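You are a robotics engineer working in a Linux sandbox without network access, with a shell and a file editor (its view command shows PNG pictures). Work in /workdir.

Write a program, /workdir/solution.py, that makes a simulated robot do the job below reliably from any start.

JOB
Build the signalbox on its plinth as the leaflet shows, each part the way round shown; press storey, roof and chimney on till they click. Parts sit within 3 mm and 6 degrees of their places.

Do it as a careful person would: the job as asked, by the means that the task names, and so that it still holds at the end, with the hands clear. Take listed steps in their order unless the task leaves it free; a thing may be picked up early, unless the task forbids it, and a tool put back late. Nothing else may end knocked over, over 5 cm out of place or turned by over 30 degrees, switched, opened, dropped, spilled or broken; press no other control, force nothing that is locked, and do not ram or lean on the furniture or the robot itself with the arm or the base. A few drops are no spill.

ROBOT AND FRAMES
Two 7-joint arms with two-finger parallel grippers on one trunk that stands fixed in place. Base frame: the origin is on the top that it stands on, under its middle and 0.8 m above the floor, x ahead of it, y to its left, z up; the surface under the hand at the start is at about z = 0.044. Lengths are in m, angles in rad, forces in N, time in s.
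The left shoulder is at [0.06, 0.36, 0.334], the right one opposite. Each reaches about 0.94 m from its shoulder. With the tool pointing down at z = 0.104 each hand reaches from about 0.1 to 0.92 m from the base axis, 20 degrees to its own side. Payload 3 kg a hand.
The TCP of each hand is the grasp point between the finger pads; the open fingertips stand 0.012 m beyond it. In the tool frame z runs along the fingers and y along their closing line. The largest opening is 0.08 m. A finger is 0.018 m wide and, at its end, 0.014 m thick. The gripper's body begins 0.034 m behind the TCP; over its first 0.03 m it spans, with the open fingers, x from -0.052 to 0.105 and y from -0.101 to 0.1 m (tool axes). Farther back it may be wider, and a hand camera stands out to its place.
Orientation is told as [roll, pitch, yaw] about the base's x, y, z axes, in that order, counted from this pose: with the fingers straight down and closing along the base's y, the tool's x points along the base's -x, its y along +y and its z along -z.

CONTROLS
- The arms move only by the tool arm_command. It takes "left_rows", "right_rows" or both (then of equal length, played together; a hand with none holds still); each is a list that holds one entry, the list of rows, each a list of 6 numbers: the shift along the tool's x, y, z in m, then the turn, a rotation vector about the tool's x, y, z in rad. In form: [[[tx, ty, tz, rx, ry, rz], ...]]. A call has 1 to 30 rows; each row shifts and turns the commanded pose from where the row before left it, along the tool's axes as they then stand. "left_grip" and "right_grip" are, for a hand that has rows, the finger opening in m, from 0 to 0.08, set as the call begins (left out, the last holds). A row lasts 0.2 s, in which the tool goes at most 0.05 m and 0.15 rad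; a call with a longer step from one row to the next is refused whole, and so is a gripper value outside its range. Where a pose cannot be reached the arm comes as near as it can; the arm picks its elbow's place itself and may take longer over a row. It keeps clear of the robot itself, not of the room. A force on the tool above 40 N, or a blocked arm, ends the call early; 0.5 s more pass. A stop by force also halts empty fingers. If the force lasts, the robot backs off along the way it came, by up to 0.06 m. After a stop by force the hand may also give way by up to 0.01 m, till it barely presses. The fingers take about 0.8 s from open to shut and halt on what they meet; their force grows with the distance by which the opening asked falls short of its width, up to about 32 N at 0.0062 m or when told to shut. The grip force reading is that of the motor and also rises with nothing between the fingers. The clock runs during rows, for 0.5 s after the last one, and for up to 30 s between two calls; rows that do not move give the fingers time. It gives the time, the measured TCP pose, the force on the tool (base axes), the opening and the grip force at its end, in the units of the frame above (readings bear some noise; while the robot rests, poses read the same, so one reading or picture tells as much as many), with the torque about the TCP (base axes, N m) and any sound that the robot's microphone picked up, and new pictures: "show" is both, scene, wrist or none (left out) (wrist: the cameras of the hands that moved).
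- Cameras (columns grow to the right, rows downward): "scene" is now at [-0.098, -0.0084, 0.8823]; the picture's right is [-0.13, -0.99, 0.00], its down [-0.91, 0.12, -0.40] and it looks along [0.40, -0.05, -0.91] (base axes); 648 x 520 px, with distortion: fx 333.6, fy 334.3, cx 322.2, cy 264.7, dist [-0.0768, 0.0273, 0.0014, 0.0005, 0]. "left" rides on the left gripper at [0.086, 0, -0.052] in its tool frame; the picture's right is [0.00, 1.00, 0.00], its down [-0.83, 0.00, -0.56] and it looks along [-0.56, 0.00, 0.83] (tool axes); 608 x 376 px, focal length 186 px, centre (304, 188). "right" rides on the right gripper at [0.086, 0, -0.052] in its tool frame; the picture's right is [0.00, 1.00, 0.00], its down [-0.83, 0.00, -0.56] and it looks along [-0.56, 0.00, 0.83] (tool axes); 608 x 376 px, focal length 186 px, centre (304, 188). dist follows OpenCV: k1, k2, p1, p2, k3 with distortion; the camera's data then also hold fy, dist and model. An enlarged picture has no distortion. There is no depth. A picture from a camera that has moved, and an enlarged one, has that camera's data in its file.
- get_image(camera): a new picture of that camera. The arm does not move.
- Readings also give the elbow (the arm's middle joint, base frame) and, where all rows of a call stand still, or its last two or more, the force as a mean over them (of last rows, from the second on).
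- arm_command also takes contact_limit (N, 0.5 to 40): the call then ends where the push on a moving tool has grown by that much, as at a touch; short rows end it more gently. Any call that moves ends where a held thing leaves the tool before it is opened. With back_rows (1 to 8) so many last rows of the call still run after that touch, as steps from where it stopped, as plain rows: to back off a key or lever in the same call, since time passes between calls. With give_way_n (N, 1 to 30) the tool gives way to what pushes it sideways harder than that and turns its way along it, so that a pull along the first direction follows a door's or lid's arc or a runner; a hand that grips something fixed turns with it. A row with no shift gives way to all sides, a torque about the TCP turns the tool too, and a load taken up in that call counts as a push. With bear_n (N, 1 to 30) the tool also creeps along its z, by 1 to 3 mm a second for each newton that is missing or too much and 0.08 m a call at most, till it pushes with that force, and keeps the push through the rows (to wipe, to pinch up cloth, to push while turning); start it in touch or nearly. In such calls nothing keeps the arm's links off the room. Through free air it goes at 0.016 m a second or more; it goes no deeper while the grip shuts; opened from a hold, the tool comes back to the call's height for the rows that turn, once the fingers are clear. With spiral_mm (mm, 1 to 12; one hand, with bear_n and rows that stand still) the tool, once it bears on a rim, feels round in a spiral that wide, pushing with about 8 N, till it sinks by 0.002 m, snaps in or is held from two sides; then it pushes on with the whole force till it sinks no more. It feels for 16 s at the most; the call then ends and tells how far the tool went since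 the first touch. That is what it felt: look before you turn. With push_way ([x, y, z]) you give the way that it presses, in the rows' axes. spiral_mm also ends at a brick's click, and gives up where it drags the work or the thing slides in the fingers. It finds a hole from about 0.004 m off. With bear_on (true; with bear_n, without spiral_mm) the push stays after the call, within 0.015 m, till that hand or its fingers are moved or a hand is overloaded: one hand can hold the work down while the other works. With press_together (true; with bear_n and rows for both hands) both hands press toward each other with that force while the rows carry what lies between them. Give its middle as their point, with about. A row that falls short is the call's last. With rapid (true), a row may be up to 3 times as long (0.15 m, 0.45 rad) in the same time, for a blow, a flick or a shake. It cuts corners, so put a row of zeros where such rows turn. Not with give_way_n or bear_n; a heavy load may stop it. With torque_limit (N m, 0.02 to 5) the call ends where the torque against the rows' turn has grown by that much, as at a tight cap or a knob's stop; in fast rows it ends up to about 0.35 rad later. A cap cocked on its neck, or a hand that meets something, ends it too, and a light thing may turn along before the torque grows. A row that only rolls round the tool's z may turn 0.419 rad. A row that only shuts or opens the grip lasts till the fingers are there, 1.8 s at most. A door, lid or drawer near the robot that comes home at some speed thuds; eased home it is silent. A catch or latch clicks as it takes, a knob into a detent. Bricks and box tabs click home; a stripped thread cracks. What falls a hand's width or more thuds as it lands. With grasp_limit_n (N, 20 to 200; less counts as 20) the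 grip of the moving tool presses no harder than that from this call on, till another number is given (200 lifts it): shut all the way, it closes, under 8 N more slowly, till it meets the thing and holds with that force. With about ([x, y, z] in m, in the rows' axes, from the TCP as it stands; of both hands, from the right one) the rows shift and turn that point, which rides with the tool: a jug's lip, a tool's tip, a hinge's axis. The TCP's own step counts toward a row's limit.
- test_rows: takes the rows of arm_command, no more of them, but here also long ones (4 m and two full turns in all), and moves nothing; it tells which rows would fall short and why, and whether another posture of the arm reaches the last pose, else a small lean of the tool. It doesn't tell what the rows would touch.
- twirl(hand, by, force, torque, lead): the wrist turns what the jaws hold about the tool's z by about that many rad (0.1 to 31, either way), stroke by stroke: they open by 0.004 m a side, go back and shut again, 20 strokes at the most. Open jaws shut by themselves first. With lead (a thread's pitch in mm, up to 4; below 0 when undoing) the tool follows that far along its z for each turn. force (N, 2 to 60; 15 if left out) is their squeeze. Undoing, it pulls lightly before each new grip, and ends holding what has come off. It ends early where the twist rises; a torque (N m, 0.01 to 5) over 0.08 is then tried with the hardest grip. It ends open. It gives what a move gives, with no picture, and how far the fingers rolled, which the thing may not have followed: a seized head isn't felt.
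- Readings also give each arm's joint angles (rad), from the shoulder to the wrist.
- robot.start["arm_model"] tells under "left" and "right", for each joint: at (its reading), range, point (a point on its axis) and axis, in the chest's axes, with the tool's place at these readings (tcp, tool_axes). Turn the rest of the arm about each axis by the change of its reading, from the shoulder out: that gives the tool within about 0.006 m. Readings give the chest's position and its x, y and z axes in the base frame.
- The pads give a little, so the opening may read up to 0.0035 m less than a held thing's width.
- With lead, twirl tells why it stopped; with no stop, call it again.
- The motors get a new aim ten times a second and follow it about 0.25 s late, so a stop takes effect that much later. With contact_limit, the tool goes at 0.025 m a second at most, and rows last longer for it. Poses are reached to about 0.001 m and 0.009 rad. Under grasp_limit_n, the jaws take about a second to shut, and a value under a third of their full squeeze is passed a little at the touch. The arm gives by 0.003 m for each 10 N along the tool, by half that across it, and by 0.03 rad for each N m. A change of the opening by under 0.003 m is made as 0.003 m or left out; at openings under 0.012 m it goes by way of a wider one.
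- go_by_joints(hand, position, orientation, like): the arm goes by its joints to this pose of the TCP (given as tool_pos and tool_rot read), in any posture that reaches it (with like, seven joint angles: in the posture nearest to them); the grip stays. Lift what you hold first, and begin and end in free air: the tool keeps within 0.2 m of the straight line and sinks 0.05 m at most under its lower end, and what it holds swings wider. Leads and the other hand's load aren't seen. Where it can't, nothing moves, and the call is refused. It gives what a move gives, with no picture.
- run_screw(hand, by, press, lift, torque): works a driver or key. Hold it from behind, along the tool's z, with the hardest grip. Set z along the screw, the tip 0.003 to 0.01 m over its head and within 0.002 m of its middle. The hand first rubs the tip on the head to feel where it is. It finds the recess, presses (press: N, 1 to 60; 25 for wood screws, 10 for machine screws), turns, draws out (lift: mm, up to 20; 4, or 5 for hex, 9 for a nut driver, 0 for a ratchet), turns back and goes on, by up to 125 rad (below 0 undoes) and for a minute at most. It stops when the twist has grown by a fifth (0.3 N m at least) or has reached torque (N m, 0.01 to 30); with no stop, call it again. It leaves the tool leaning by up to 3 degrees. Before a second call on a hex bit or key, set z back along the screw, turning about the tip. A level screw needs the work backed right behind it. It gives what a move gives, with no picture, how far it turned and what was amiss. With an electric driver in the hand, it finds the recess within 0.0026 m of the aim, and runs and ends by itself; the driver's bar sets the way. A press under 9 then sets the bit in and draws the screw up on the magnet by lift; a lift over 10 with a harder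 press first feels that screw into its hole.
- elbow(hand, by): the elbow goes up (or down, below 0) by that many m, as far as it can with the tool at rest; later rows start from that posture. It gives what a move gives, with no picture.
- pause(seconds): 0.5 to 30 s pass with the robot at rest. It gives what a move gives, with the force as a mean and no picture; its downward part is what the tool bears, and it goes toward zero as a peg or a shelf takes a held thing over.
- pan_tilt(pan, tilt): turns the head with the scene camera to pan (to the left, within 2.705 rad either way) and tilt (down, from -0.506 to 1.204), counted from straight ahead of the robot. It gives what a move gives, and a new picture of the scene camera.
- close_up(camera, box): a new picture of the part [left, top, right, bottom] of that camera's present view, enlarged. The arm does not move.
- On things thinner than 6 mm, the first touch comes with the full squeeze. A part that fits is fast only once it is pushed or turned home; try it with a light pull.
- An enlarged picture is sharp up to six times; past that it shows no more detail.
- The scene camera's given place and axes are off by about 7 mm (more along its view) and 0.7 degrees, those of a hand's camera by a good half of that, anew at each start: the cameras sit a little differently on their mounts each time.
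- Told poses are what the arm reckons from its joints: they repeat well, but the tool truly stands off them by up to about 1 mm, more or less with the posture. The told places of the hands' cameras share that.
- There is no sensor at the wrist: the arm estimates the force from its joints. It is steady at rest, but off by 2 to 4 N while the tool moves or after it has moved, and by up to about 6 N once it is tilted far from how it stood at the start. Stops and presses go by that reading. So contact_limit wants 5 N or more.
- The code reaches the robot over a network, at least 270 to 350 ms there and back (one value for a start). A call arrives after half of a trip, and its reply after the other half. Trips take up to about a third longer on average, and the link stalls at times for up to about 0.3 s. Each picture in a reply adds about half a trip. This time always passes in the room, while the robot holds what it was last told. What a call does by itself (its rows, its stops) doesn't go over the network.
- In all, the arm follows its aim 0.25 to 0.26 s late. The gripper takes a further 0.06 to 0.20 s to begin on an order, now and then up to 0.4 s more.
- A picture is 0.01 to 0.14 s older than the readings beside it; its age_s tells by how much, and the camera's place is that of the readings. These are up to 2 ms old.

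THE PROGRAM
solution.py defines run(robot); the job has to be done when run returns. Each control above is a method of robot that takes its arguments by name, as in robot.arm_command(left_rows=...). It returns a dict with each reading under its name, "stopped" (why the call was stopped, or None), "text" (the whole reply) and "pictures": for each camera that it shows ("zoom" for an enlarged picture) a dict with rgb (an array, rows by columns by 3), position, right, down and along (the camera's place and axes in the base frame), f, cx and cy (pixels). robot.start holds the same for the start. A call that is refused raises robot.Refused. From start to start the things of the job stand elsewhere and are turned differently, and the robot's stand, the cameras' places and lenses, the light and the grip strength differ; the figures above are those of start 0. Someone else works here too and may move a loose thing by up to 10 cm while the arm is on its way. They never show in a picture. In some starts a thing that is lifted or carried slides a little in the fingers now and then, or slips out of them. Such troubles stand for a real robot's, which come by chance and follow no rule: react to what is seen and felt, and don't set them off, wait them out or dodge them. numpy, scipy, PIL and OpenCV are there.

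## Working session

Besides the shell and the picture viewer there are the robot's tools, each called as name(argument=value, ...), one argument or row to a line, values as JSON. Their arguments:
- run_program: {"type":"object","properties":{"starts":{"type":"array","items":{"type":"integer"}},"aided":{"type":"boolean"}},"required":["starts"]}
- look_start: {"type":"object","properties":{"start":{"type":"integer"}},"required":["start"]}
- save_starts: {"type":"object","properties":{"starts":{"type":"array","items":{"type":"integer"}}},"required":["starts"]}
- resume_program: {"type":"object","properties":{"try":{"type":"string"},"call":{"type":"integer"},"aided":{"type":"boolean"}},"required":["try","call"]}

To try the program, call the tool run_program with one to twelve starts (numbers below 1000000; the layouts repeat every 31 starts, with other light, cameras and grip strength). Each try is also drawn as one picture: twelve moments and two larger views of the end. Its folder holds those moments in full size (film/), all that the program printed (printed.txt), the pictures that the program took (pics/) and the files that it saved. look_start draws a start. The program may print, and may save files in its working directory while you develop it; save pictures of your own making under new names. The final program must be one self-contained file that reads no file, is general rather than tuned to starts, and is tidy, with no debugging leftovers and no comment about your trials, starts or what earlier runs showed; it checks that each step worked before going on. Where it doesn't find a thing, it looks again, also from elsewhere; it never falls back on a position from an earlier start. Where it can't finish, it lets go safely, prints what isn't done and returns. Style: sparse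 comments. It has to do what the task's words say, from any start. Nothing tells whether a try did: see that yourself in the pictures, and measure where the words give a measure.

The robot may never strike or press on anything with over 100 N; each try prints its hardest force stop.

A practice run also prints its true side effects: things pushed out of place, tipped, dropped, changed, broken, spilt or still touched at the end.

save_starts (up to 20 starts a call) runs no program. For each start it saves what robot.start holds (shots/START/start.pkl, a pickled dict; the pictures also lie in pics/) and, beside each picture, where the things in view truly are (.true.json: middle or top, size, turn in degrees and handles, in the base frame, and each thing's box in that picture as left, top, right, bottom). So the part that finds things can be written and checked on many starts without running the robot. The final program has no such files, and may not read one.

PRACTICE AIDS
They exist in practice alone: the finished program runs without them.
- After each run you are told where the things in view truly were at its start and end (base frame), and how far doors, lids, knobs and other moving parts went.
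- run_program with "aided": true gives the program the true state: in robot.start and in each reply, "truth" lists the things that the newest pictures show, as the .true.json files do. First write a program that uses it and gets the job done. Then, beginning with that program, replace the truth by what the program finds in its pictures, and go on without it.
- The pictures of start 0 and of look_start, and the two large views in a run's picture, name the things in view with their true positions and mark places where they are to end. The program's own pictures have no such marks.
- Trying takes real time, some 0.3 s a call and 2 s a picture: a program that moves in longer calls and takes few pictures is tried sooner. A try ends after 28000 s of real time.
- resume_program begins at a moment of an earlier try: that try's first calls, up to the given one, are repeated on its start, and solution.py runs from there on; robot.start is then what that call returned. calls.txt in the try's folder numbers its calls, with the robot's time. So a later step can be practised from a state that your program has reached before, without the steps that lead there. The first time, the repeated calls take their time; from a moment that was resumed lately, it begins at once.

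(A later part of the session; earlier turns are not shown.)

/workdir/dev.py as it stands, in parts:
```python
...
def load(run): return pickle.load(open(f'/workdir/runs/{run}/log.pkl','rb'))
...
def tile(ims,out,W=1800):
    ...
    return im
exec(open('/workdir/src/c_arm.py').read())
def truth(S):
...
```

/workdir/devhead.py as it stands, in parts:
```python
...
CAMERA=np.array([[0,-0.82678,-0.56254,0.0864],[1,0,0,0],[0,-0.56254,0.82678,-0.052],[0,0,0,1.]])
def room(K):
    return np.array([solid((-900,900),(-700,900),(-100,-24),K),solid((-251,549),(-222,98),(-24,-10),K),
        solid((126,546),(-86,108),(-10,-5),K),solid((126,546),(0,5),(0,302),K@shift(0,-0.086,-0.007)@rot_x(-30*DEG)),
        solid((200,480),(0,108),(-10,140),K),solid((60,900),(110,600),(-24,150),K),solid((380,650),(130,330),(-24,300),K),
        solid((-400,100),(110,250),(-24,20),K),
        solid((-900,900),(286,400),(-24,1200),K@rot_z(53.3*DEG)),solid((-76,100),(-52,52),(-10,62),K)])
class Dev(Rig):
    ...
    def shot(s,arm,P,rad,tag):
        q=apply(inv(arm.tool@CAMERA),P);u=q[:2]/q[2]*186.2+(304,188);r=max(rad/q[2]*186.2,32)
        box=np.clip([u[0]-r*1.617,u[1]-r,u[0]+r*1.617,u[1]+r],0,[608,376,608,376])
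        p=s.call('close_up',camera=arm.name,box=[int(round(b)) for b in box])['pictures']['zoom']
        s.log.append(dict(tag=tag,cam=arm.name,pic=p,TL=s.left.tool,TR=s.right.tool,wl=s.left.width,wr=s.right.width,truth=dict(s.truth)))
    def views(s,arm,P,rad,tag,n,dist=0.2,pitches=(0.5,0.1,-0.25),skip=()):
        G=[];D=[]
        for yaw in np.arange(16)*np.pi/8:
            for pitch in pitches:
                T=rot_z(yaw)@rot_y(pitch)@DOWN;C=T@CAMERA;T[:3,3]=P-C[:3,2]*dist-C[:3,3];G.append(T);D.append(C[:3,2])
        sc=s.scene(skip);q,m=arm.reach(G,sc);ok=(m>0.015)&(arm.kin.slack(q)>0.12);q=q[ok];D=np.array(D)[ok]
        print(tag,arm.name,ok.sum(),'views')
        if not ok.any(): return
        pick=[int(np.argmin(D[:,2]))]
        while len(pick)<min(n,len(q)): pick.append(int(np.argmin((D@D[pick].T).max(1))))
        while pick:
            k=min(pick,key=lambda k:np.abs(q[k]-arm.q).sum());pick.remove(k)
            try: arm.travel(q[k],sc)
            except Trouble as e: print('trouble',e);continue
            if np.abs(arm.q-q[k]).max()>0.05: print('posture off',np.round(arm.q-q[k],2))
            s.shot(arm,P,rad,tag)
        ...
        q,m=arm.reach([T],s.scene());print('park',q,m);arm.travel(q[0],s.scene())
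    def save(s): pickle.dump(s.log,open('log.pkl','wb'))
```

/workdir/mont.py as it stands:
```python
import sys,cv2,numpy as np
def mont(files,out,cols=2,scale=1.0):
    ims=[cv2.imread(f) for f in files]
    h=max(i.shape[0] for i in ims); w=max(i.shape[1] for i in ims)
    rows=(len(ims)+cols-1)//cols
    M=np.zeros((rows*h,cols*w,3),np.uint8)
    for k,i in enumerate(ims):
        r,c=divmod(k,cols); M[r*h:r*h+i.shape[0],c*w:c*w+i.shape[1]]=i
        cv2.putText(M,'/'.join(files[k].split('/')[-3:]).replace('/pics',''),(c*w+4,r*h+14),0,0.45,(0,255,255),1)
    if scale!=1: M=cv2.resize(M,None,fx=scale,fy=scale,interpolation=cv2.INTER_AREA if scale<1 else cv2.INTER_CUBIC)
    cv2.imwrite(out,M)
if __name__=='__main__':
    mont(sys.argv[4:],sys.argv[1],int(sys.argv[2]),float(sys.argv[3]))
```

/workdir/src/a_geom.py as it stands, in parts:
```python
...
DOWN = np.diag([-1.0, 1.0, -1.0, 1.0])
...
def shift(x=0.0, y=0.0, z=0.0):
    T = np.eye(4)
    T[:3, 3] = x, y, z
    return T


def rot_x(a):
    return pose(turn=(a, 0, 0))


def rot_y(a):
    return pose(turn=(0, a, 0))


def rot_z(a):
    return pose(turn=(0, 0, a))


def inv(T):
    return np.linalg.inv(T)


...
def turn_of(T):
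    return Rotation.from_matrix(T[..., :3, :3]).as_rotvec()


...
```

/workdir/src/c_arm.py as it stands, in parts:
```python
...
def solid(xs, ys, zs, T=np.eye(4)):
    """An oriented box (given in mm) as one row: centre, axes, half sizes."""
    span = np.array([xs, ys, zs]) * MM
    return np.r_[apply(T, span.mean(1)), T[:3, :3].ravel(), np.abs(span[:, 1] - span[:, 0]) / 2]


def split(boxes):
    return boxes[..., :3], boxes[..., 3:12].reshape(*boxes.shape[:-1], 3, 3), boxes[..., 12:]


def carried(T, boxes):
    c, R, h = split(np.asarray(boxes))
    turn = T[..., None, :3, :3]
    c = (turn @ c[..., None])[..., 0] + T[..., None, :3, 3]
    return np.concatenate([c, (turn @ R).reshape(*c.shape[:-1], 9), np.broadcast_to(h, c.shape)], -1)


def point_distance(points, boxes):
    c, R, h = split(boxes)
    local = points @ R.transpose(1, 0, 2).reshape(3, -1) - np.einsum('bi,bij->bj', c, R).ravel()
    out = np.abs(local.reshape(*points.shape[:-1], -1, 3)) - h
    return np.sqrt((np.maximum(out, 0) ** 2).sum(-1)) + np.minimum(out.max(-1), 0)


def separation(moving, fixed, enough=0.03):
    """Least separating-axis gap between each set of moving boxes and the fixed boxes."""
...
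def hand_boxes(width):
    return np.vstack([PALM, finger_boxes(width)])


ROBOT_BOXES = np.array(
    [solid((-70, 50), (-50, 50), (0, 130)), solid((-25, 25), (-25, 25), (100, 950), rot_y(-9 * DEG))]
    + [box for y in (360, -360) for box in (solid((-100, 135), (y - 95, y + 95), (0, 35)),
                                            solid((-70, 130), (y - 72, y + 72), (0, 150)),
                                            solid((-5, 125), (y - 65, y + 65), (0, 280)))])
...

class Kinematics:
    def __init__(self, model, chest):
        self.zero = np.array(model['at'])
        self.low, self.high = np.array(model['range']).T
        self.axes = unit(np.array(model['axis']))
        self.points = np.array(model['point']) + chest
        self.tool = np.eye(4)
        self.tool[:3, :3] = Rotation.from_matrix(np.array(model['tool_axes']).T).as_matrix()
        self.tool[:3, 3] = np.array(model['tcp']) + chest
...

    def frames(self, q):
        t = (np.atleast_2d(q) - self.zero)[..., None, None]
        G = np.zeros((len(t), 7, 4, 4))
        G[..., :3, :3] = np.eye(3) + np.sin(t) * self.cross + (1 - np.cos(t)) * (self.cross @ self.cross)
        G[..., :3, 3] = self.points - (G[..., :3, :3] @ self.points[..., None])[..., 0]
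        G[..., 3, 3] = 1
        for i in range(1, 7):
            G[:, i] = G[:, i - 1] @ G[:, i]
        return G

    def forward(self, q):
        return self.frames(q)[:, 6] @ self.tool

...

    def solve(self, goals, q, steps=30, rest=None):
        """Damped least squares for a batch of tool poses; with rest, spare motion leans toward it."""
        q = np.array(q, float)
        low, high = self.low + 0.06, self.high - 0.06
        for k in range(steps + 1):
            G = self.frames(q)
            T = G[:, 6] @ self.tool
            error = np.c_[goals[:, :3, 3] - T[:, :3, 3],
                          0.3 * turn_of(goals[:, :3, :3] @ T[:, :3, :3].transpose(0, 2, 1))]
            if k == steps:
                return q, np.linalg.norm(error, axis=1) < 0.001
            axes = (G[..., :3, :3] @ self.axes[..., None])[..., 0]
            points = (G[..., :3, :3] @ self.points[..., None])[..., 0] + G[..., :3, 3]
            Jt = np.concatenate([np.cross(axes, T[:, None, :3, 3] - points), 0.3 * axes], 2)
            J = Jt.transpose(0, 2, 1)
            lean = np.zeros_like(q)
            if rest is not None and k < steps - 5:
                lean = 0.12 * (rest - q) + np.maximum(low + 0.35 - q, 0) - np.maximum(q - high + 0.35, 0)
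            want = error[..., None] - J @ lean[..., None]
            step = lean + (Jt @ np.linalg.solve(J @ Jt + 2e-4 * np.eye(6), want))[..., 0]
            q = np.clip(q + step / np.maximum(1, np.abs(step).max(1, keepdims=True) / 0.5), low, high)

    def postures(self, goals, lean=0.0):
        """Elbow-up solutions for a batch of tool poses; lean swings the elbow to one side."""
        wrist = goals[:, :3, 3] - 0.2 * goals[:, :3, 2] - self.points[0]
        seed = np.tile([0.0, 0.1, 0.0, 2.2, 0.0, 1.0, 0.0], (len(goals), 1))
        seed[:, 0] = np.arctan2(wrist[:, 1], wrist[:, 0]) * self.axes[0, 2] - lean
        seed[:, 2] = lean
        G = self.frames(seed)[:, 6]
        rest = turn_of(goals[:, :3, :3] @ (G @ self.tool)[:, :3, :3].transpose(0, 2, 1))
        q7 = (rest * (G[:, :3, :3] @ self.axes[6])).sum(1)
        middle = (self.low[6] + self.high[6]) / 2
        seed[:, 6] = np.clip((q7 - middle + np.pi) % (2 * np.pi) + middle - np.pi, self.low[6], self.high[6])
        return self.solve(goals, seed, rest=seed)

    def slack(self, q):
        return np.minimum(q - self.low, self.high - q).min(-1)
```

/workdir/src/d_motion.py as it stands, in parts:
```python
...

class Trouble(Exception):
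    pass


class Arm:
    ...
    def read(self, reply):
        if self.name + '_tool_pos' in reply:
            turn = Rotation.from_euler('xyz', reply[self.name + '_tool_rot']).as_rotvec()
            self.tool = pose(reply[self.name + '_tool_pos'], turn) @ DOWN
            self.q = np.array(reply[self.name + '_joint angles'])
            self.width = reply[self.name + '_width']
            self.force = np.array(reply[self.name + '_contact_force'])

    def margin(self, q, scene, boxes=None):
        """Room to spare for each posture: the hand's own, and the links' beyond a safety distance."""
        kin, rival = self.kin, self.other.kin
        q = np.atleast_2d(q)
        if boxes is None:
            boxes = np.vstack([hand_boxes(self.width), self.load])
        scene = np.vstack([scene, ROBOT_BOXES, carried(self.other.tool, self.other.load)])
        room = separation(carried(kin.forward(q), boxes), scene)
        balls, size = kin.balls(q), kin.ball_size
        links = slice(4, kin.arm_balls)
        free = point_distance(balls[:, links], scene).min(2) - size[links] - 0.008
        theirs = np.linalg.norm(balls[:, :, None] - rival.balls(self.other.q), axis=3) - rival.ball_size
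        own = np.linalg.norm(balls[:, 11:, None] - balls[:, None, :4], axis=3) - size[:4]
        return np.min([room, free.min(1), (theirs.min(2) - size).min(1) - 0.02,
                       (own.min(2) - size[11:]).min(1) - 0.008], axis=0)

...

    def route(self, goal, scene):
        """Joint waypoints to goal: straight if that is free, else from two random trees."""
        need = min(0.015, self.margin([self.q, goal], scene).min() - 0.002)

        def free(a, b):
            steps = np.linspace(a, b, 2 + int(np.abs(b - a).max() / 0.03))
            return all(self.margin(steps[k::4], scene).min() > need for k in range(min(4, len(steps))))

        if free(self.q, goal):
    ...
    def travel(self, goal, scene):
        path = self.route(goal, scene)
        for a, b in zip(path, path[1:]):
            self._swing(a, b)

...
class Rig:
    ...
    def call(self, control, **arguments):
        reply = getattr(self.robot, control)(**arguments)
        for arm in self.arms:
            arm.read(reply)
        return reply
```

```bash
cd /workdir && python3 - <<'E'
from dev import *
names=['plank floor','glazed storey','slate roof','lever frame','green staircase','black model heater','brick chimney']
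for S in range(31):
    t=truth(S);p=t.get('stone plinth',{}).get('centre',[0,0])
    print(S,'P',p[:2],*['%s(%.2f,%.2f,%d,t%d)'%(n.split()[-1][:3],*t[n]['centre'][:2],t[n]['yaw'],t[n]['tilt']) if n in t else n[:3]+'?' for n in names])
E
python3 mont.py v/a.png 2 1 runs/008_start19/film/$(ls runs/008_start19/film | sed -n 2p) runs/008_start19/film/$(ls runs/008_start19/film | tail -1)
```

```text
0 P [0, 0] flo(0.19,0.25,1,t14) sto(0.27,0.14,91,t0) roo(0.24,-0.05,-105,t0) fra(0.17,0.05,85,t0) sta(0.33,0.02,151,t0) hea(0.26,-0.31,-90,t0) chi(0.24,-0.46,-154,t87)
1 P [0, 0] flo(0.18,0.25,53,t11) sto(0.16,0.04,-81,t0) roo(0.17,-0.12,-88,t9) fra(0.17,-0.30,-78,t0) sta(0.30,-0.29,-17,t0) hea(0.26,-0.36,-90,t0) chi(0.31,-0.47,68,t87)
2 P [0, 0] flo(0.17,0.20,78,t8) sto(0.29,0.10,-17,t0) roo(0.27,-0.05,-90,t0) fra(0.16,-0.04,126,t0) sta(0.16,-0.23,-67,t0) hea(0.25,-0.46,141,t0) chi(0.27,-0.27,-175,t87)
3 P [0, 0] flo(0.19,0.27,41,t12) sto(0.16,0.14,172,t8) roo(0.20,-0.19,11,t13) fra(0.26,0.05,-45,t0) sta(0.18,-0.02,132,t16) hea(0.26,-0.31,-90,t0) chi(0.32,-0.31,-1,t87)
4 P [0, 0] flo(0.27,0.31,179,t0) sto(0.18,0.17,112,t11) roo(0.22,-0.03,110,t0) fra(0.16,-0.25,-155,t0) sta(0.18,-0.16,25,t0) hea(0.26,-0.31,-90,t0) chi(0.28,-0.40,35,t87)
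5 P [0, 0] flo(0.37,0.36,82,t11) sto(0.16,0.17,-174,t8) roo(0.16,-0.07,83,t9) fra(0.21,-0.28,135,t0) sta(0.29,-0.17,125,t0) hea(0.26,-0.31,-90,t0) chi(0.26,-0.43,146,t87)
6 P [0, 0] flo(0.28,0.35,-23,t0) sto(0.18,0.23,-163,t9) roo(0.26,0.02,-113,t0) fra(0.17,-0.12,-175,t0) sta(0.22,-0.38,-168,t0) hea(0.26,-0.26,-90,t0) chi(0.30,-0.27,66,t87)
7 P [0, 0] flo(0.23,0.33,-117,t0) sto(0.32,0.15,107,t0) roo(0.19,-0.05,6,t12) fra(0.17,-0.21,-56,t0) sta(0.17,0.16,149,t0) hea(0.26,-0.31,-90,t0) chi(0.31,-0.26,-168,t87)
8 P [0, 0] flo(0.26,0.24,8,t0) sto(0.24,0.02,-19,t0) roo(0.27,-0.10,-90,t0) fra(0.22,-0.45,2,t0) sta(0.14,-0.21,98,t90) hea(0.26,-0.36,-90,t0) chi(0.29,-0.43,-7,t87)
9 P [0, 0] flo(0.23,0.32,-140,t0) sto(0.17,-0.11,-89,t0) roo(0.16,0.12,-179,t9) fra(0.26,-0.05,-154,t0) sta(0.28,0.14,122,t0) hea(0.26,-0.31,-90,t0) chi(0.32,-0.43,-169,t87)
10 P [0, 0] flo(0.25,0.36,-113,t0) sto(0.24,0.16,122,t0) roo(0.22,0.00,-90,t0) fra(0.25,-0.11,-47,t0) sta(0.10,0.06,-38,t0) hea(0.21,-0.26,-90,t0) chi(0.26,-0.29,89,t87)
11 P [0, 0] flo(0.25,0.33,68,t16) sto(0.30,0.11,-113,t0) roo(0.27,-0.09,-105,t0) fra(0.31,-0.23,104,t0) sta(0.16,-0.09,-73,t0) hea(0.26,-0.31,-90,t0) chi(0.29,-0.32,-163,t87)
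12 P [0, 0] flo(0.23,0.28,-172,t0) sto(0.21,0.13,-49,t0) roo(0.22,-0.05,-30,t0) fra(0.17,-0.20,-58,t0) sta(0.34,0.12,-14,t0) hea(0.26,-0.31,-90,t0) chi(0.24,-0.42,51,t87)
13 P [0, 0] flo(0.32,0.34,-3,t29) sto(0.21,0.12,12,t0) roo(0.21,-0.03,36,t0) fra(0.21,-0.20,79,t0) sta(0.16,-0.18,178,t0) hea(0.26,-0.31,-90,t0) chi(0.31,-0.31,-161,t87)
14 P [0, 0] flo(0.21,0.28,-88,t0) sto(0.26,0.13,78,t0) roo(0.24,-0.03,-97,t0) fra(0.22,-0.37,137,t0) sta(0.17,-0.15,-14,t0) hea(0.26,-0.31,-90,t0) chi(0.30,-0.45,-130,t87)
15 P [0, 0] flo(0.26,0.29,25,t0) sto(0.16,0.11,24,t8) roo(0.23,-0.06,124,t0) fra(0.17,-0.19,-63,t90) sta(0.18,-0.30,-179,t0) hea(0.28,-0.46,18,t0) chi(0.26,-0.39,22,t87)
16 P [0, 0] flo(0.37,0.36,180,t11) sto(0.29,0.27,-8,t0) roo(0.22,-0.12,91,t0) fra(0.21,-0.45,112,t0) sta(0.22,-0.26,-167,t0) hea(0.26,-0.31,-90,t0) chi(0.30,-0.39,-75,t87)
17 P [0, 0] flo(0.25,0.36,79,t0) sto(0.26,0.17,-5,t0) roo(0.12,-0.16,81,t9) fra(0.25,-0.12,128,t0) sta(0.12,-0.01,-163,t0) hea(0.21,-0.26,-90,t0) chi(0.26,-0.39,54,t87)
18 P [0, 0] flo(0.24,0.24,-178,t0) sto(0.16,-0.20,-11,t8) roo(0.24,0.09,106,t0) fra(0.32,-0.18,-98,t0) sta(0.15,-0.05,-50,t0) hea(0.26,-0.31,-90,t0) chi(0.31,-0.30,27,t87)
19 P [0, 0] flo(0.23,0.29,42,t0) sto(0.30,0.15,-137,t0) roo(0.26,-0.09,-175,t0) fra(0.16,0.04,29,t0) sta(0.21,-0.26,-114,t0) hea(0.26,-0.31,-90,t0) chi(0.23,-0.36,100,t87)
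20 P [0, 0] flo(0.25,0.39,42,t15) sto(0.30,0.18,-169,t0) roo(0.24,0.07,-162,t0) fra(0.26,-0.14,113,t0) sta(0.17,-0.22,71,t0) hea(0.26,-0.26,-90,t0) chi(0.23,-0.22,-115,t87)
21 P [0, 0] flo(0.21,0.32,-125,t0) sto(0.19,0.11,113,t14) roo(0.22,-0.02,8,t0) fra(0.30,-0.20,-127,t0) sta(0.18,-0.13,-37,t0) hea(0.26,-0.31,-90,t0) chi(0.26,-0.43,-55,t87)
22 P [0, 0] flo(0.22,0.25,151,t0) sto(0.22,0.12,-144,t0) roo(0.27,-0.05,-90,t0) fra(0.18,-0.22,-152,t18) sta(0.15,-0.11,-39,t0) hea(0.26,-0.31,-90,t0) chi(0.26,-0.42,107,t87)
23 P [0, 0] flo(0.31,0.35,-90,t0) sto(0.25,0.14,85,t0) roo(0.25,-0.04,-93,t0) fra(0.17,0.07,-162,t0) sta(0.20,-0.16,-50,t0) hea(0.26,-0.26,-90,t0) chi(0.30,-0.30,85,t87)
24 P [0, 0] flo(0.30,0.34,-92,t15) sto(0.15,0.12,110,t0) roo(0.20,-0.06,-117,t16) fra(0.20,-0.27,97,t0) sta(0.24,-0.17,-94,t0) hea(0.26,-0.31,-90,t0) chi(0.25,-0.42,160,t87)
25 P [0, 0] flo(0.29,0.34,-107,t14) sto(0.21,0.08,-179,t0) roo(0.24,-0.07,148,t0) fra(0.18,-0.31,92,t0) sta(0.18,-0.22,163,t0) hea(0.26,-0.46,-52,t0) chi(0.29,-0.29,79,t87)
26 P [0, 0] flo(0.35,0.35,12,t17) sto(0.27,0.11,-90,t0) roo(0.20,-0.08,-66,t18) fra(0.34,0.01,-41,t0) sta(0.15,0.11,75,t90) hea(0.26,-0.31,-90,t0) chi(0.27,-0.45,-90,t87)
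27 P [0, 0] flo(0.27,0.31,82,t0) sto(0.22,0.11,-96,t0) roo(0.26,-0.07,171,t0) fra(0.19,-0.20,166,t19) sta(0.18,-0.16,89,t16) hea(0.26,-0.31,-90,t0) chi(0.26,-0.40,-177,t87)
28 P [0, 0] flo(0.20,0.28,-104,t20) sto(0.18,0.14,96,t19) roo(0.23,-0.05,28,t0) fra(0.24,-0.23,-74,t0) sta(0.16,-0.14,-105,t0) hea(0.26,-0.31,-90,t0) chi(0.28,-0.31,-170,t87)
29 P [0, 0] flo(0.27,0.17,91,t0) gla? roo(0.23,-0.08,168,t0) fra(0.26,-0.20,-179,t0) sta(0.18,-0.27,85,t17) hea(0.25,-0.46,-9,t0) chi(0.23,-0.34,-118,t87)
30 P [0, 0] flo(0.18,-0.06,93,t10) sto(0.32,0.13,77,t0) roo(0.19,0.22,179,t12) fra(0.17,-0.26,89,t90) sta(0.16,0.11,-20,t0) hea(0.26,-0.31,-90,t0) chi(0.30,-0.34,28,t87)
```

View /workdir/v/a.png

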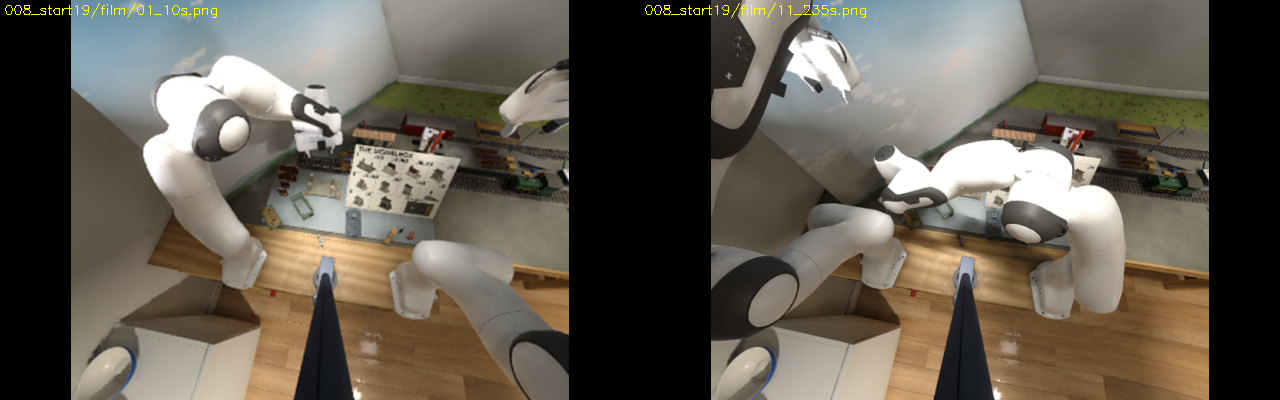

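```bash
cd /workdir && python3 - <<'E'
import re
s=open('src/c_arm.py').read()
a=s.index("    def postures(self");b=s.index("    def slack(self")
s=s[:a]+'''    def postures(self, goals, rolls=40):
        """All postures for a batch of tool poses, over a sweep of the last joint: which pose, and joint angles."""
        a, p = self.axes, self.points
        shoulder, elbow, wrist = p[0], p[3], p[4]
        which = np.repeat(np.arange(len(goals)), rolls)
        t7 = np.tile(np.linspace(self.low[6] + 0.1, self.high[6] - 0.1, rolls), len(goals)) - self.zero[6]
        G = (goals @ inv(self.tool))[which]
        R6 = G[:, :3, :3] @ self.spin(6, -t7)
        to_shoulder = shoulder - (R6 @ (wrist - p[6]) + G[:, :3, :3] @ p[6] + G[:, :3, 3])
        fore, upper = wrist - elbow, shoulder - elbow
        bend = (fore @ fore + upper @ upper - (to_shoulder ** 2).sum(1)) / (2 * np.sqrt((fore @ fore) * (upper @ upper)))
        now = turn_between(a[3], fore, upper)
        t4 = now - np.sign(now) * np.arccos(np.clip(bend, -1, 1))
        R4 = self.spin(3, t4)
        found = []
        for side in (1, -1):
            t5, t6, fits = two_turns(a[4], a[5], (to_shoulder[:, None] @ R6)[:, 0], upper @ R4 - fore, side)
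            R3 = R6 @ (R4 @ self.spin(4, t5) @ self.spin(5, t6)).transpose(0, 2, 1)
            for flip in (1, -1):
                t1, t2, _ = two_turns(a[0], a[1], a[2], R3 @ a[2], flip)
                rest = (self.spin(0, t1) @ self.spin(1, t2)).transpose(0, 2, 1) @ R3
                q = self.zero + np.c_[t1, t2, turn_between(a[2], a[1], rest @ a[1]), t4, t5, t6, t7]
                middle = (self.low + self.high) / 2
                q = (q - middle + np.pi) % (2 * np.pi) + middle - np.pi
                good = fits & (np.abs(bend) < 1) & (self.slack(q) > 0.05) & (np.abs(q[:, 2]) < 2.0)
                found.append(np.c_[which, q][good])
        found = np.vstack(found)
        return found[:, 0].astype(int), found[:, 1:]

'''+s[b:]
s=s.replace('''class Kinematics:''','''def turn_between(axis, u, v):
    return np.arctan2(np.cross(u, v) @ axis, (u * v).sum(-1) - (u @ axis) * (v @ axis))


def two_turns(outer, inner, u, v, side):
    """Angles about two axes at right angles that take u to v, and whether there are any."""
    along_outer, along_inner = v @ outer, u @ inner
    rest = (v * v).sum(-1) - along_outer ** 2 - along_inner ** 2
    between = (np.multiply.outer(along_outer, outer) + np.multiply.outer(along_inner, inner)
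               + np.multiply.outer(side * np.sqrt(np.abs(rest)), np.cross(outer, inner)))
    return turn_between(outer, between, v), turn_between(inner, u, between), rest > 0


class Kinematics:''')
s=s.replace('''    def frames(self, q):''','''    def spin(self, joint, angles):
        t, K = np.asarray(angles)[:, None, None], self.cross[joint]
        return np.eye(3) + np.sin(t) * K + (1 - np.cos(t)) * (K @ K)

    def frames(self, q):''')
a=s.index("    def solve(self");b=s.index("    def postures(self")
s=s[:a]+'''    def follow(self, goals, q, steps=6):
        """Postures that the arm comes to when it moves from q to nearby tool poses, and whether it gets there."""
        q = np.array(q, float)
        for k in range(steps + 1):
            G = self.frames(q)
            T = G[:, 6] @ self.tool
            error = np.c_[goals[:, :3, 3] - T[:, :3, 3],
                          0.3 * turn_of(goals[:, :3, :3] @ T[:, :3, :3].transpose(0, 2, 1))]
            if k == steps:
                return q, np.linalg.norm(error, axis=1) < 0.001
            axes = (G[..., :3, :3] @ self.axes[..., None])[..., 0]
            points = (G[..., :3, :3] @ self.points[..., None])[..., 0] + G[..., :3, 3]
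            Jt = np.concatenate([np.cross(axes, T[:, None, :3, 3] - points), 0.3 * axes], 2)
            step = (Jt @ np.linalg.solve(Jt.transpose(0, 2, 1) @ Jt + 1e-4 * np.eye(6), error[..., None]))[..., 0]
            q += step / np.maximum(1, np.abs(step).max(1, keepdims=True) / 0.25)
            q = np.clip(q, self.low + 0.03, self.high - 0.03)

'''+s[b:]
open('src/c_arm.py','w').write(s)
E
cat > t.py <<'E'
from dev import *
import time
d=pickle.load(open('shots/19/start.pkl','rb'));k=Kinematics(d['arm_model']['left'],np.array(d['chest position']))
print(k.points,k.axes)
rng=np.random.default_rng(0)
G=np.array([shift(rng.uniform(.15,.5),rng.uniform(-.3,.4),0.03)@rot_z(rng.uniform(-3.2,3.2))@rot_y(rng.uniform(-.6,.6))@DOWN for i in range(500)])
t=time.time();w,q=k.postures(G);print(time.time()-t,len(w),len(set(w)))
F=k.forward(q);print(np.abs(F-G[w])[:,:3,3].max(),np.abs(F-G[w])[:,:3,:3].max())
for r in (0.16,0.18,0.2,0.22,0.24,0.26,0.28,0.3,0.32):
    G=np.array([shift(0.06+r,0.36,0.025)@rot_z(a)@DOWN for a in np.arange(12)*np.pi/6]);w,q=k.postures(G)
    print(r,len(set(w)),len(w),q[np.argmax(k.slack(q))] if len(w) else '')
E
python3 t.py
```

```text
[[ 0.06   0.36   0.334]
 [ 0.06   0.36   0.334]
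 [-0.108  0.373  0.601]
 [-0.04   0.354  0.645]
 [ 0.311  0.29   0.482]
 [ 0.311  0.29   0.482]
 [ 0.398  0.277  0.375]] [[ 0.     0.    -1.   ]
 [ 0.075  0.997  0.   ]
 [ 0.532 -0.04  -0.846]
 [ 0.216  0.972  0.09 ]
 [-0.794  0.121  0.596]
 [ 0.151  0.989 -0.   ]
 [ 0.     0.     1.   ]]
0.09952998161315918 8389 477
9.192460684111226e-05 2.0539125955565396e-15
0.16 12 114 [ 0.265  0.263 -0.036  2.9    2.725  0.023  1.694]
0.18 12 158 [ 0.194  0.28   0.024  2.848  2.675 -0.015 -2.981]
0.2 12 196 [ 0.12   0.3    0.09   2.796  2.62  -0.053 -2.414]
0.22 12 228 [ 0.042  0.323  0.161  2.744  2.565 -0.093 -1.848]
0.24 12 320 [-0.04   0.35   0.233  2.69   2.517 -0.136  0.277]
0.26 12 400 [ 0.123  0.38  -0.315  2.639 -2.448 -0.18  -0.856]
0.28 12 366 [ 0.172  0.417 -0.334  2.563 -2.507 -0.226 -1.281]
0.3 12 400 [ 0.202  0.452 -0.344  2.489 -2.55  -0.267  1.41 ]
0.32 12 366 [ 1.333  0.585 -0.968  2.753  1.513  0.473 -0.006]
```

```bash
cd /workdir && python3 - <<'E'
s=open('src/d_motion.py').read()
a=s.index("    def margin(self");b=s.index("    def route(self")
s=s[:a]+'''    def link_margin(self, q, scene):
        """Room that the links have beyond a safety distance, for each posture."""
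        kin, rival = self.kin, self.other.kin
        balls, size = kin.balls(q), kin.ball_size
        links = slice(4, kin.arm_balls)
        free = point_distance(balls[:, links], scene).min(2) - size[links] - 0.008
        theirs = np.linalg.norm(balls[:, 2:, None] - rival.balls(self.other.q), axis=3) - rival.ball_size
        own = np.linalg.norm(balls[:, 11:, None] - balls[:, None, :4], axis=3) - size[:4]
        return np.min([free.min(1), (theirs.min(2) - size[2:]).min(1) - RIVAL,
                       (own.min(2) - size[11:]).min(1) - OWN], axis=0)

    def surroundings(self, scene):
        return np.vstack([scene, ROBOT_BOXES, carried(self.other.tool, self.other.load)])

    def outline(self):
        return np.vstack([hand_boxes(self.width), self.load])

    def margin(self, q, scene):
        q, scene = np.atleast_2d(q), self.surroundings(scene)
        return np.minimum(separation(carried(self.kin.forward(q), self.outline()), scene), self.link_margin(q, scene))

    def reach(self, goals, scene):
        """The best posture for each tool pose, and how good it is (below 0: there is none)."""
        which, q = self.kin.postures(np.asarray(goals))
        best, merit = np.zeros((len(goals), 7)), np.full(len(goals), -1.0)
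        if len(q):
            value = np.minimum(self.link_margin(q, self.surroundings(scene)) / 0.03, (self.kin.slack(q) - 0.08) / 0.25)
            value = np.minimum(value, 1) / (1 + 0.1 * q[:, 2] ** 2 + 0.03 * q[:, 4] ** 2 + 0.01 * np.abs(q - self.q).sum(1))
            order = np.argsort(value)
            best[which[order]], merit[which[order]] = q[order], value[order]
        return best, merit

'''+s[b:]
s=s.replace("class Trouble(","RIVAL, OWN = 0.02, 0.008\n\n\nclass Trouble(")
open('src/d_motion.py','w').write(s)
s=open('devhead.py').read()
a=s.index("    def views(");b=s.index("    def save(")
s=s[:a]+'''    def views(s,arm,P,rad,tag,n,dist=0.2,pitches=(0.5,0.1,-0.25),skip=(),sc=None,want=None):
        G=[];D=[]
        for yaw in np.arange(16)*np.pi/8:
            for pitch in pitches:
                T=rot_z(yaw)@rot_y(pitch)@DOWN;C=T@CAMERA;T[:3,3]=P-C[:3,2]*dist-C[:3,3];G.append(T);D.append(C[:3,2])
        if sc is None: sc=s.scene(skip)
        G=np.array(G);q,m=arm.reach(G,sc);ok=(m>0.3)&(separation(carried(G,arm.outline()),arm.surroundings(sc))>0.015);q=q[ok];D=np.array(D)[ok]
        print(tag,arm.name,ok.sum(),'views')
        if not ok.any(): return
        pick=[int(np.argmin(D[:,2]))] if want is None else [int(np.argmax(D@w)) for w in want]
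        while len(pick)<min(n,len(q)): pick.append(int(np.argmin((D@D[pick].T).max(1))))
        while pick:
            k=min(pick,key=lambda k:np.abs(q[k]-arm.q).sum());pick.remove(k)
            try: arm.travel(q[k],sc)
            except Trouble as e: print('trouble',e);continue
            s.shot(arm,P,rad,tag)
    def park(s,arm,sc=None):
        y=0.36 if arm is s.left else -0.36
        T=shift(0.22,y*1.0,0.62)@rot_z(-np.sign(y)*0.3)@DOWN
        if sc is None: sc=s.scene()
        arm.travel(np.array([0,-1.05,0,2.05,0,2.1,-0.78]),sc)
'''+s[b:]
open('devhead.py','w').write(s)
E
cat > body.py <<'E'
def run(robot):
    global RIVAL,OWN
    d=Dev(robot);L,R=d.left,d.right
    d.K=shift(0.4293,0.08,0.024)@rot_z(-np.pi/2)
    d.park(R);d.park(L);print(L.tool,R.tool)
    RIVAL,OWN=-0.01,-0.01
    rng=np.random.default_rng(1);rec=[]
    sc=np.vstack([room(d.K),solid((0,500),(-600,600),(0,80))])
    lift=shift(z=0.0)
    def attempt(A,b):
        T=A.kin.forward(b)[0];a=A.q.copy()
        try:
            r=d.call('go_by_joints',hand=A.name,position=T[:3,3].tolist(),orientation=Rotation.from_matrix((T@DOWN)[:3,:3]).as_euler('xyz').tolist(),like=b.tolist());res=r['stopped'] or 'ok'
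        except robot.Refused as e: res='REF '+str(e)
        rec.append(dict(arm=A.name,a=a,b=b,end=A.q.copy(),other=A.other.q.copy(),res=res));return res=='ok'
    try:
      for A,n in ((R,26),(L,22)):
        done=0
        while done<n:
            p=(rng.uniform(.13,.3),rng.uniform(.17,.4),rng.uniform(.11,.14))
            T=shift(*p)@rot_z(rng.uniform(-3.2,3.2))@rot_y(rng.uniform(-.6,.6))@rot_x(rng.uniform(-.25,.25))@DOWN
            q,m=A.reach([T],sc)
            if m[0]<0.05 or A.margin(q[0],sc)[0]<0.002: continue
            try: path=A.route(q[0],sc)
            except Trouble: continue
            done+=1
            for a,b in zip(path,path[1:]):
                if attempt(A,b): continue
                lo,hi=0,1;ok=False
                for k in range(3):
                    mid=(lo+hi)/2
                    if attempt(A,a+(b-a)*mid): lo=mid
                    else: hi=mid
                if hi==1 and attempt(A,b): continue
                A.aim=A.tool.copy();D=inv(A.tool)@A.kin.forward(a+(b-a)*min(1,hi+0.1))[0]
                try: rec[-1]['test']=robot.test_rows(**{A.name+'_rows':[[np.r_[D[:3,3],turn_of(D)].tolist()]]})['text']
                except robot.Refused as e: rec[-1]['test']=str(e)
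                break
        d.park(A)
    finally:
        pickle.dump(rec,open('rec.pkl','wb'))
    for box in ([250,130,350,230],[200,160,400,210]):
        p=d.call('close_up',camera='left',box=box)['pictures']['zoom'];print(p['rgb'].shape,p['f'],p['cx'],p['cy'])
E
cat > build_dev.sh <<'E'
cat src/a_geom.py src/c_arm.py src/d_motion.py devhead.py body.py > solution.py
E
sh build_dev.sh
```

```text
(no output)
```

run_program(
  starts=[19],
  aided=true,
)

```text
start 19: the program crashed; ended at 18 s after 11 calls; force stops 0; side effects: none; picture: runs/009_start19/film.png
truly, at the start (base frame, m): long blind wall middle [0.497, 0.26, 0.044], turned -90.0 degrees; short blind wall middle [0.407, 0.26, 0.044], turned -90.0 degrees; door wall middle [0.362, 0.26, 0.044], turned -90.0 degrees; window wall middle [0.452, 0.26, 0.044], turned -90.0 degrees; plank floor middle [0.231, 0.288, 0.023], turned 42.0 degrees; lever frame middle [0.163, 0.045, 0.02], turned 29.0 degrees; black model heater middle [0.257, -0.31, 0.036], turned -90.0 degrees; green staircase middle [0.215, -0.255, 0.046], turned -114.0 degrees; glazed storey middle [0.3, 0.151, 0.042], turned -137.0 degrees; slate roof middle [0.26, -0.094, 0.031], turned -175.0 degrees; brick chimney middle [0.233, -0.356, 0.022], turned 100.0 degrees; pipe with the small wire loop middle [0.613, -0.105, 0.071], turned -90.0 degrees; tied bundle of pipes middle [0.577, -0.116, 0.072], turned -90.0 degrees; model yard hut middle [0.691, -0.086, 0.075], turned -90.0 degrees; yellow wagon middle [0.594, -0.122, 0.04], turned -90.0 degrees; model goods shed middle [0.755, -0.15, 0.085], turned -90.0 degrees
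truly, at the end (base frame, m): long blind wall middle [0.497, 0.26, 0.044], turned -90.0 degrees; short blind wall middle [0.407, 0.26, 0.044], turned -90.0 degrees; door wall middle [0.362, 0.26, 0.044], turned -90.0 degrees; window wall middle [0.452, 0.26, 0.044], turned -90.0 degrees; plank floor middle [0.231, 0.288, 0.023], turned 42.0 degrees; lever frame middle [0.163, 0.045, 0.02], turned 29.0 degrees; green staircase middle [0.215, -0.255, 0.046], turned -114.0 degrees; glazed storey middle [0.3, 0.151, 0.042], turned -137.0 degrees; slate roof middle [0.26, -0.094, 0.031], turned -175.0 degrees; brick chimney middle [0.233, -0.356, 0.022], turned 100.0 degrees; stone plinth middle [0.429, 0.068, 0.049], turned -90.0 degrees; signalbox kit board middle [0.367, -0.07, 0.015], turned -90.0 degrees; red tape gun middle [0.054, 0.26, -0.201], turned 0.0 degrees; yellow wagon fourth wheelset middle [0.594, -0.009, 0.024], turned to -0.0 degrees (shut 0.0, open 360.0)
truly, parts that move: yellow wagon fourth wheelset turns from 0 (shut) to 360 (open) degrees: -0 at the start, -0 to -0 on the way, -0 at the end
[[-0.71052648  0.70202792  0.04805128  0.2016    ]
 [ 0.70289652  0.71129012  0.0016871   0.3597    ]
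 [-0.03299401  0.0349738  -0.99884345  0.6368    ]
 [ 0.          0.          0.          1.        ]] [[-7.10593651e-01 -7.02323337e-01  4.24098300e-02  2.02200000e-01]
 [-7.02962967e-01  7.11226413e-01 -2.38481349e-04 -3.59900000e-01]
 [-2.99955002e-02 -2.99820032e-02 -9.99100270e-01  6.36200000e-01]
 [ 0.00000000e+00  0.00000000e+00  0.00000000e+00  1.00000000e+00]]
Traceback (most recent call last):
  File "solution.py", line 592, in run
    try: path=A.route(q[0],sc)
              ~~~~~~~^^^^^^^^^
  File "solution.py", line 430, in route
    aim = self.kin.solve(raised, mine[0])[0][0]
          ^^^^^^^^^^^^^^
AttributeError: 'Kinematics' object has no attribute 'solve'
```

```bash
cd /workdir && sed -i 's/self.kin.solve(raised, mine\[0\])\[0\]\[0\]/self.kin.follow(raised, mine[0])[0][0]/' src/d_motion.py && sed -i 's/2.1,-0.78\]/2.1,0]/' devhead.py && sed -i 's/;print(L.tool,R.tool)//' body.py && sh build_dev.sh
```

```text
(no output)
```

run_program(
  starts=[19],
  aided=true,
)

```text
start 19: the program ran to its end; ended at 287 s after 117 calls; force stops 0; side effects: none; picture: runs/010_start19/film.png
truly, at the start (base frame, m): long blind wall middle [0.497, 0.26, 0.044], turned -90.0 degrees; short blind wall middle [0.407, 0.26, 0.044], turned -90.0 degrees; door wall middle [0.362, 0.26, 0.044], turned -90.0 degrees; window wall middle [0.452, 0.26, 0.044], turned -90.0 degrees; plank floor middle [0.231, 0.288, 0.023], turned 42.0 degrees; lever frame middle [0.163, 0.045, 0.02], turned 29.0 degrees; black model heater middle [0.257, -0.31, 0.036], turned -90.0 degrees; green staircase middle [0.215, -0.255, 0.046], turned -114.0 degrees; glazed storey middle [0.3, 0.151, 0.042], turned -137.0 degrees; slate roof middle [0.26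, -0.094, 0.031], turned -175.0 degrees; brick chimney middle [0.233, -0.356, 0.022], turned 100.0 degrees; pipe with the small wire loop middle [0.613, -0.105, 0.071], turned -90.0 degrees; tied bundle of pipes middle [0.577, -0.116, 0.072], turned -90.0 degrees; model yard hut middle [0.691, -0.086, 0.075], turned -90.0 degrees; yellow wagon middle [0.594, -0.122, 0.04], turned -90.0 degrees; model goods shed middle [0.755, -0.15, 0.085], turned -90.0 degrees
truly, at the end (base frame, m): long blind wall middle [0.497, 0.26, 0.044], turned -90.0 degrees; short blind wall middle [0.407, 0.26, 0.044], turned -90.0 degrees; door wall middle [0.362, 0.26, 0.044], turned -90.0 degrees; window wall middle [0.452, 0.26, 0.044], turned -90.0 degrees; plank floor middle [0.231, 0.288, 0.023], turned 42.0 degrees; lever frame middle [0.163, 0.045, 0.02], turned 29.0 degrees; black model heater middle [0.257, -0.31, 0.036], turned -90.0 degrees; green staircase middle [0.215, -0.255, 0.046], turned -114.0 degrees; glazed storey middle [0.3, 0.151, 0.042], turned -137.0 degrees; slate roof middle [0.26, -0.094, 0.031], turned -175.0 degrees; brick chimney middle [0.233, -0.356, 0.022], turned 100.0 degrees
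truly, parts that move: yellow wagon fourth wheelset turns from 0 (shut) to 360 (open) degrees: -0 at the start, -0 to -0 on the way, -0 at the end
(376, 608, 3) 700.1 319.0 218.1
(376, 608, 3) 566.0 316.2 197.1
```

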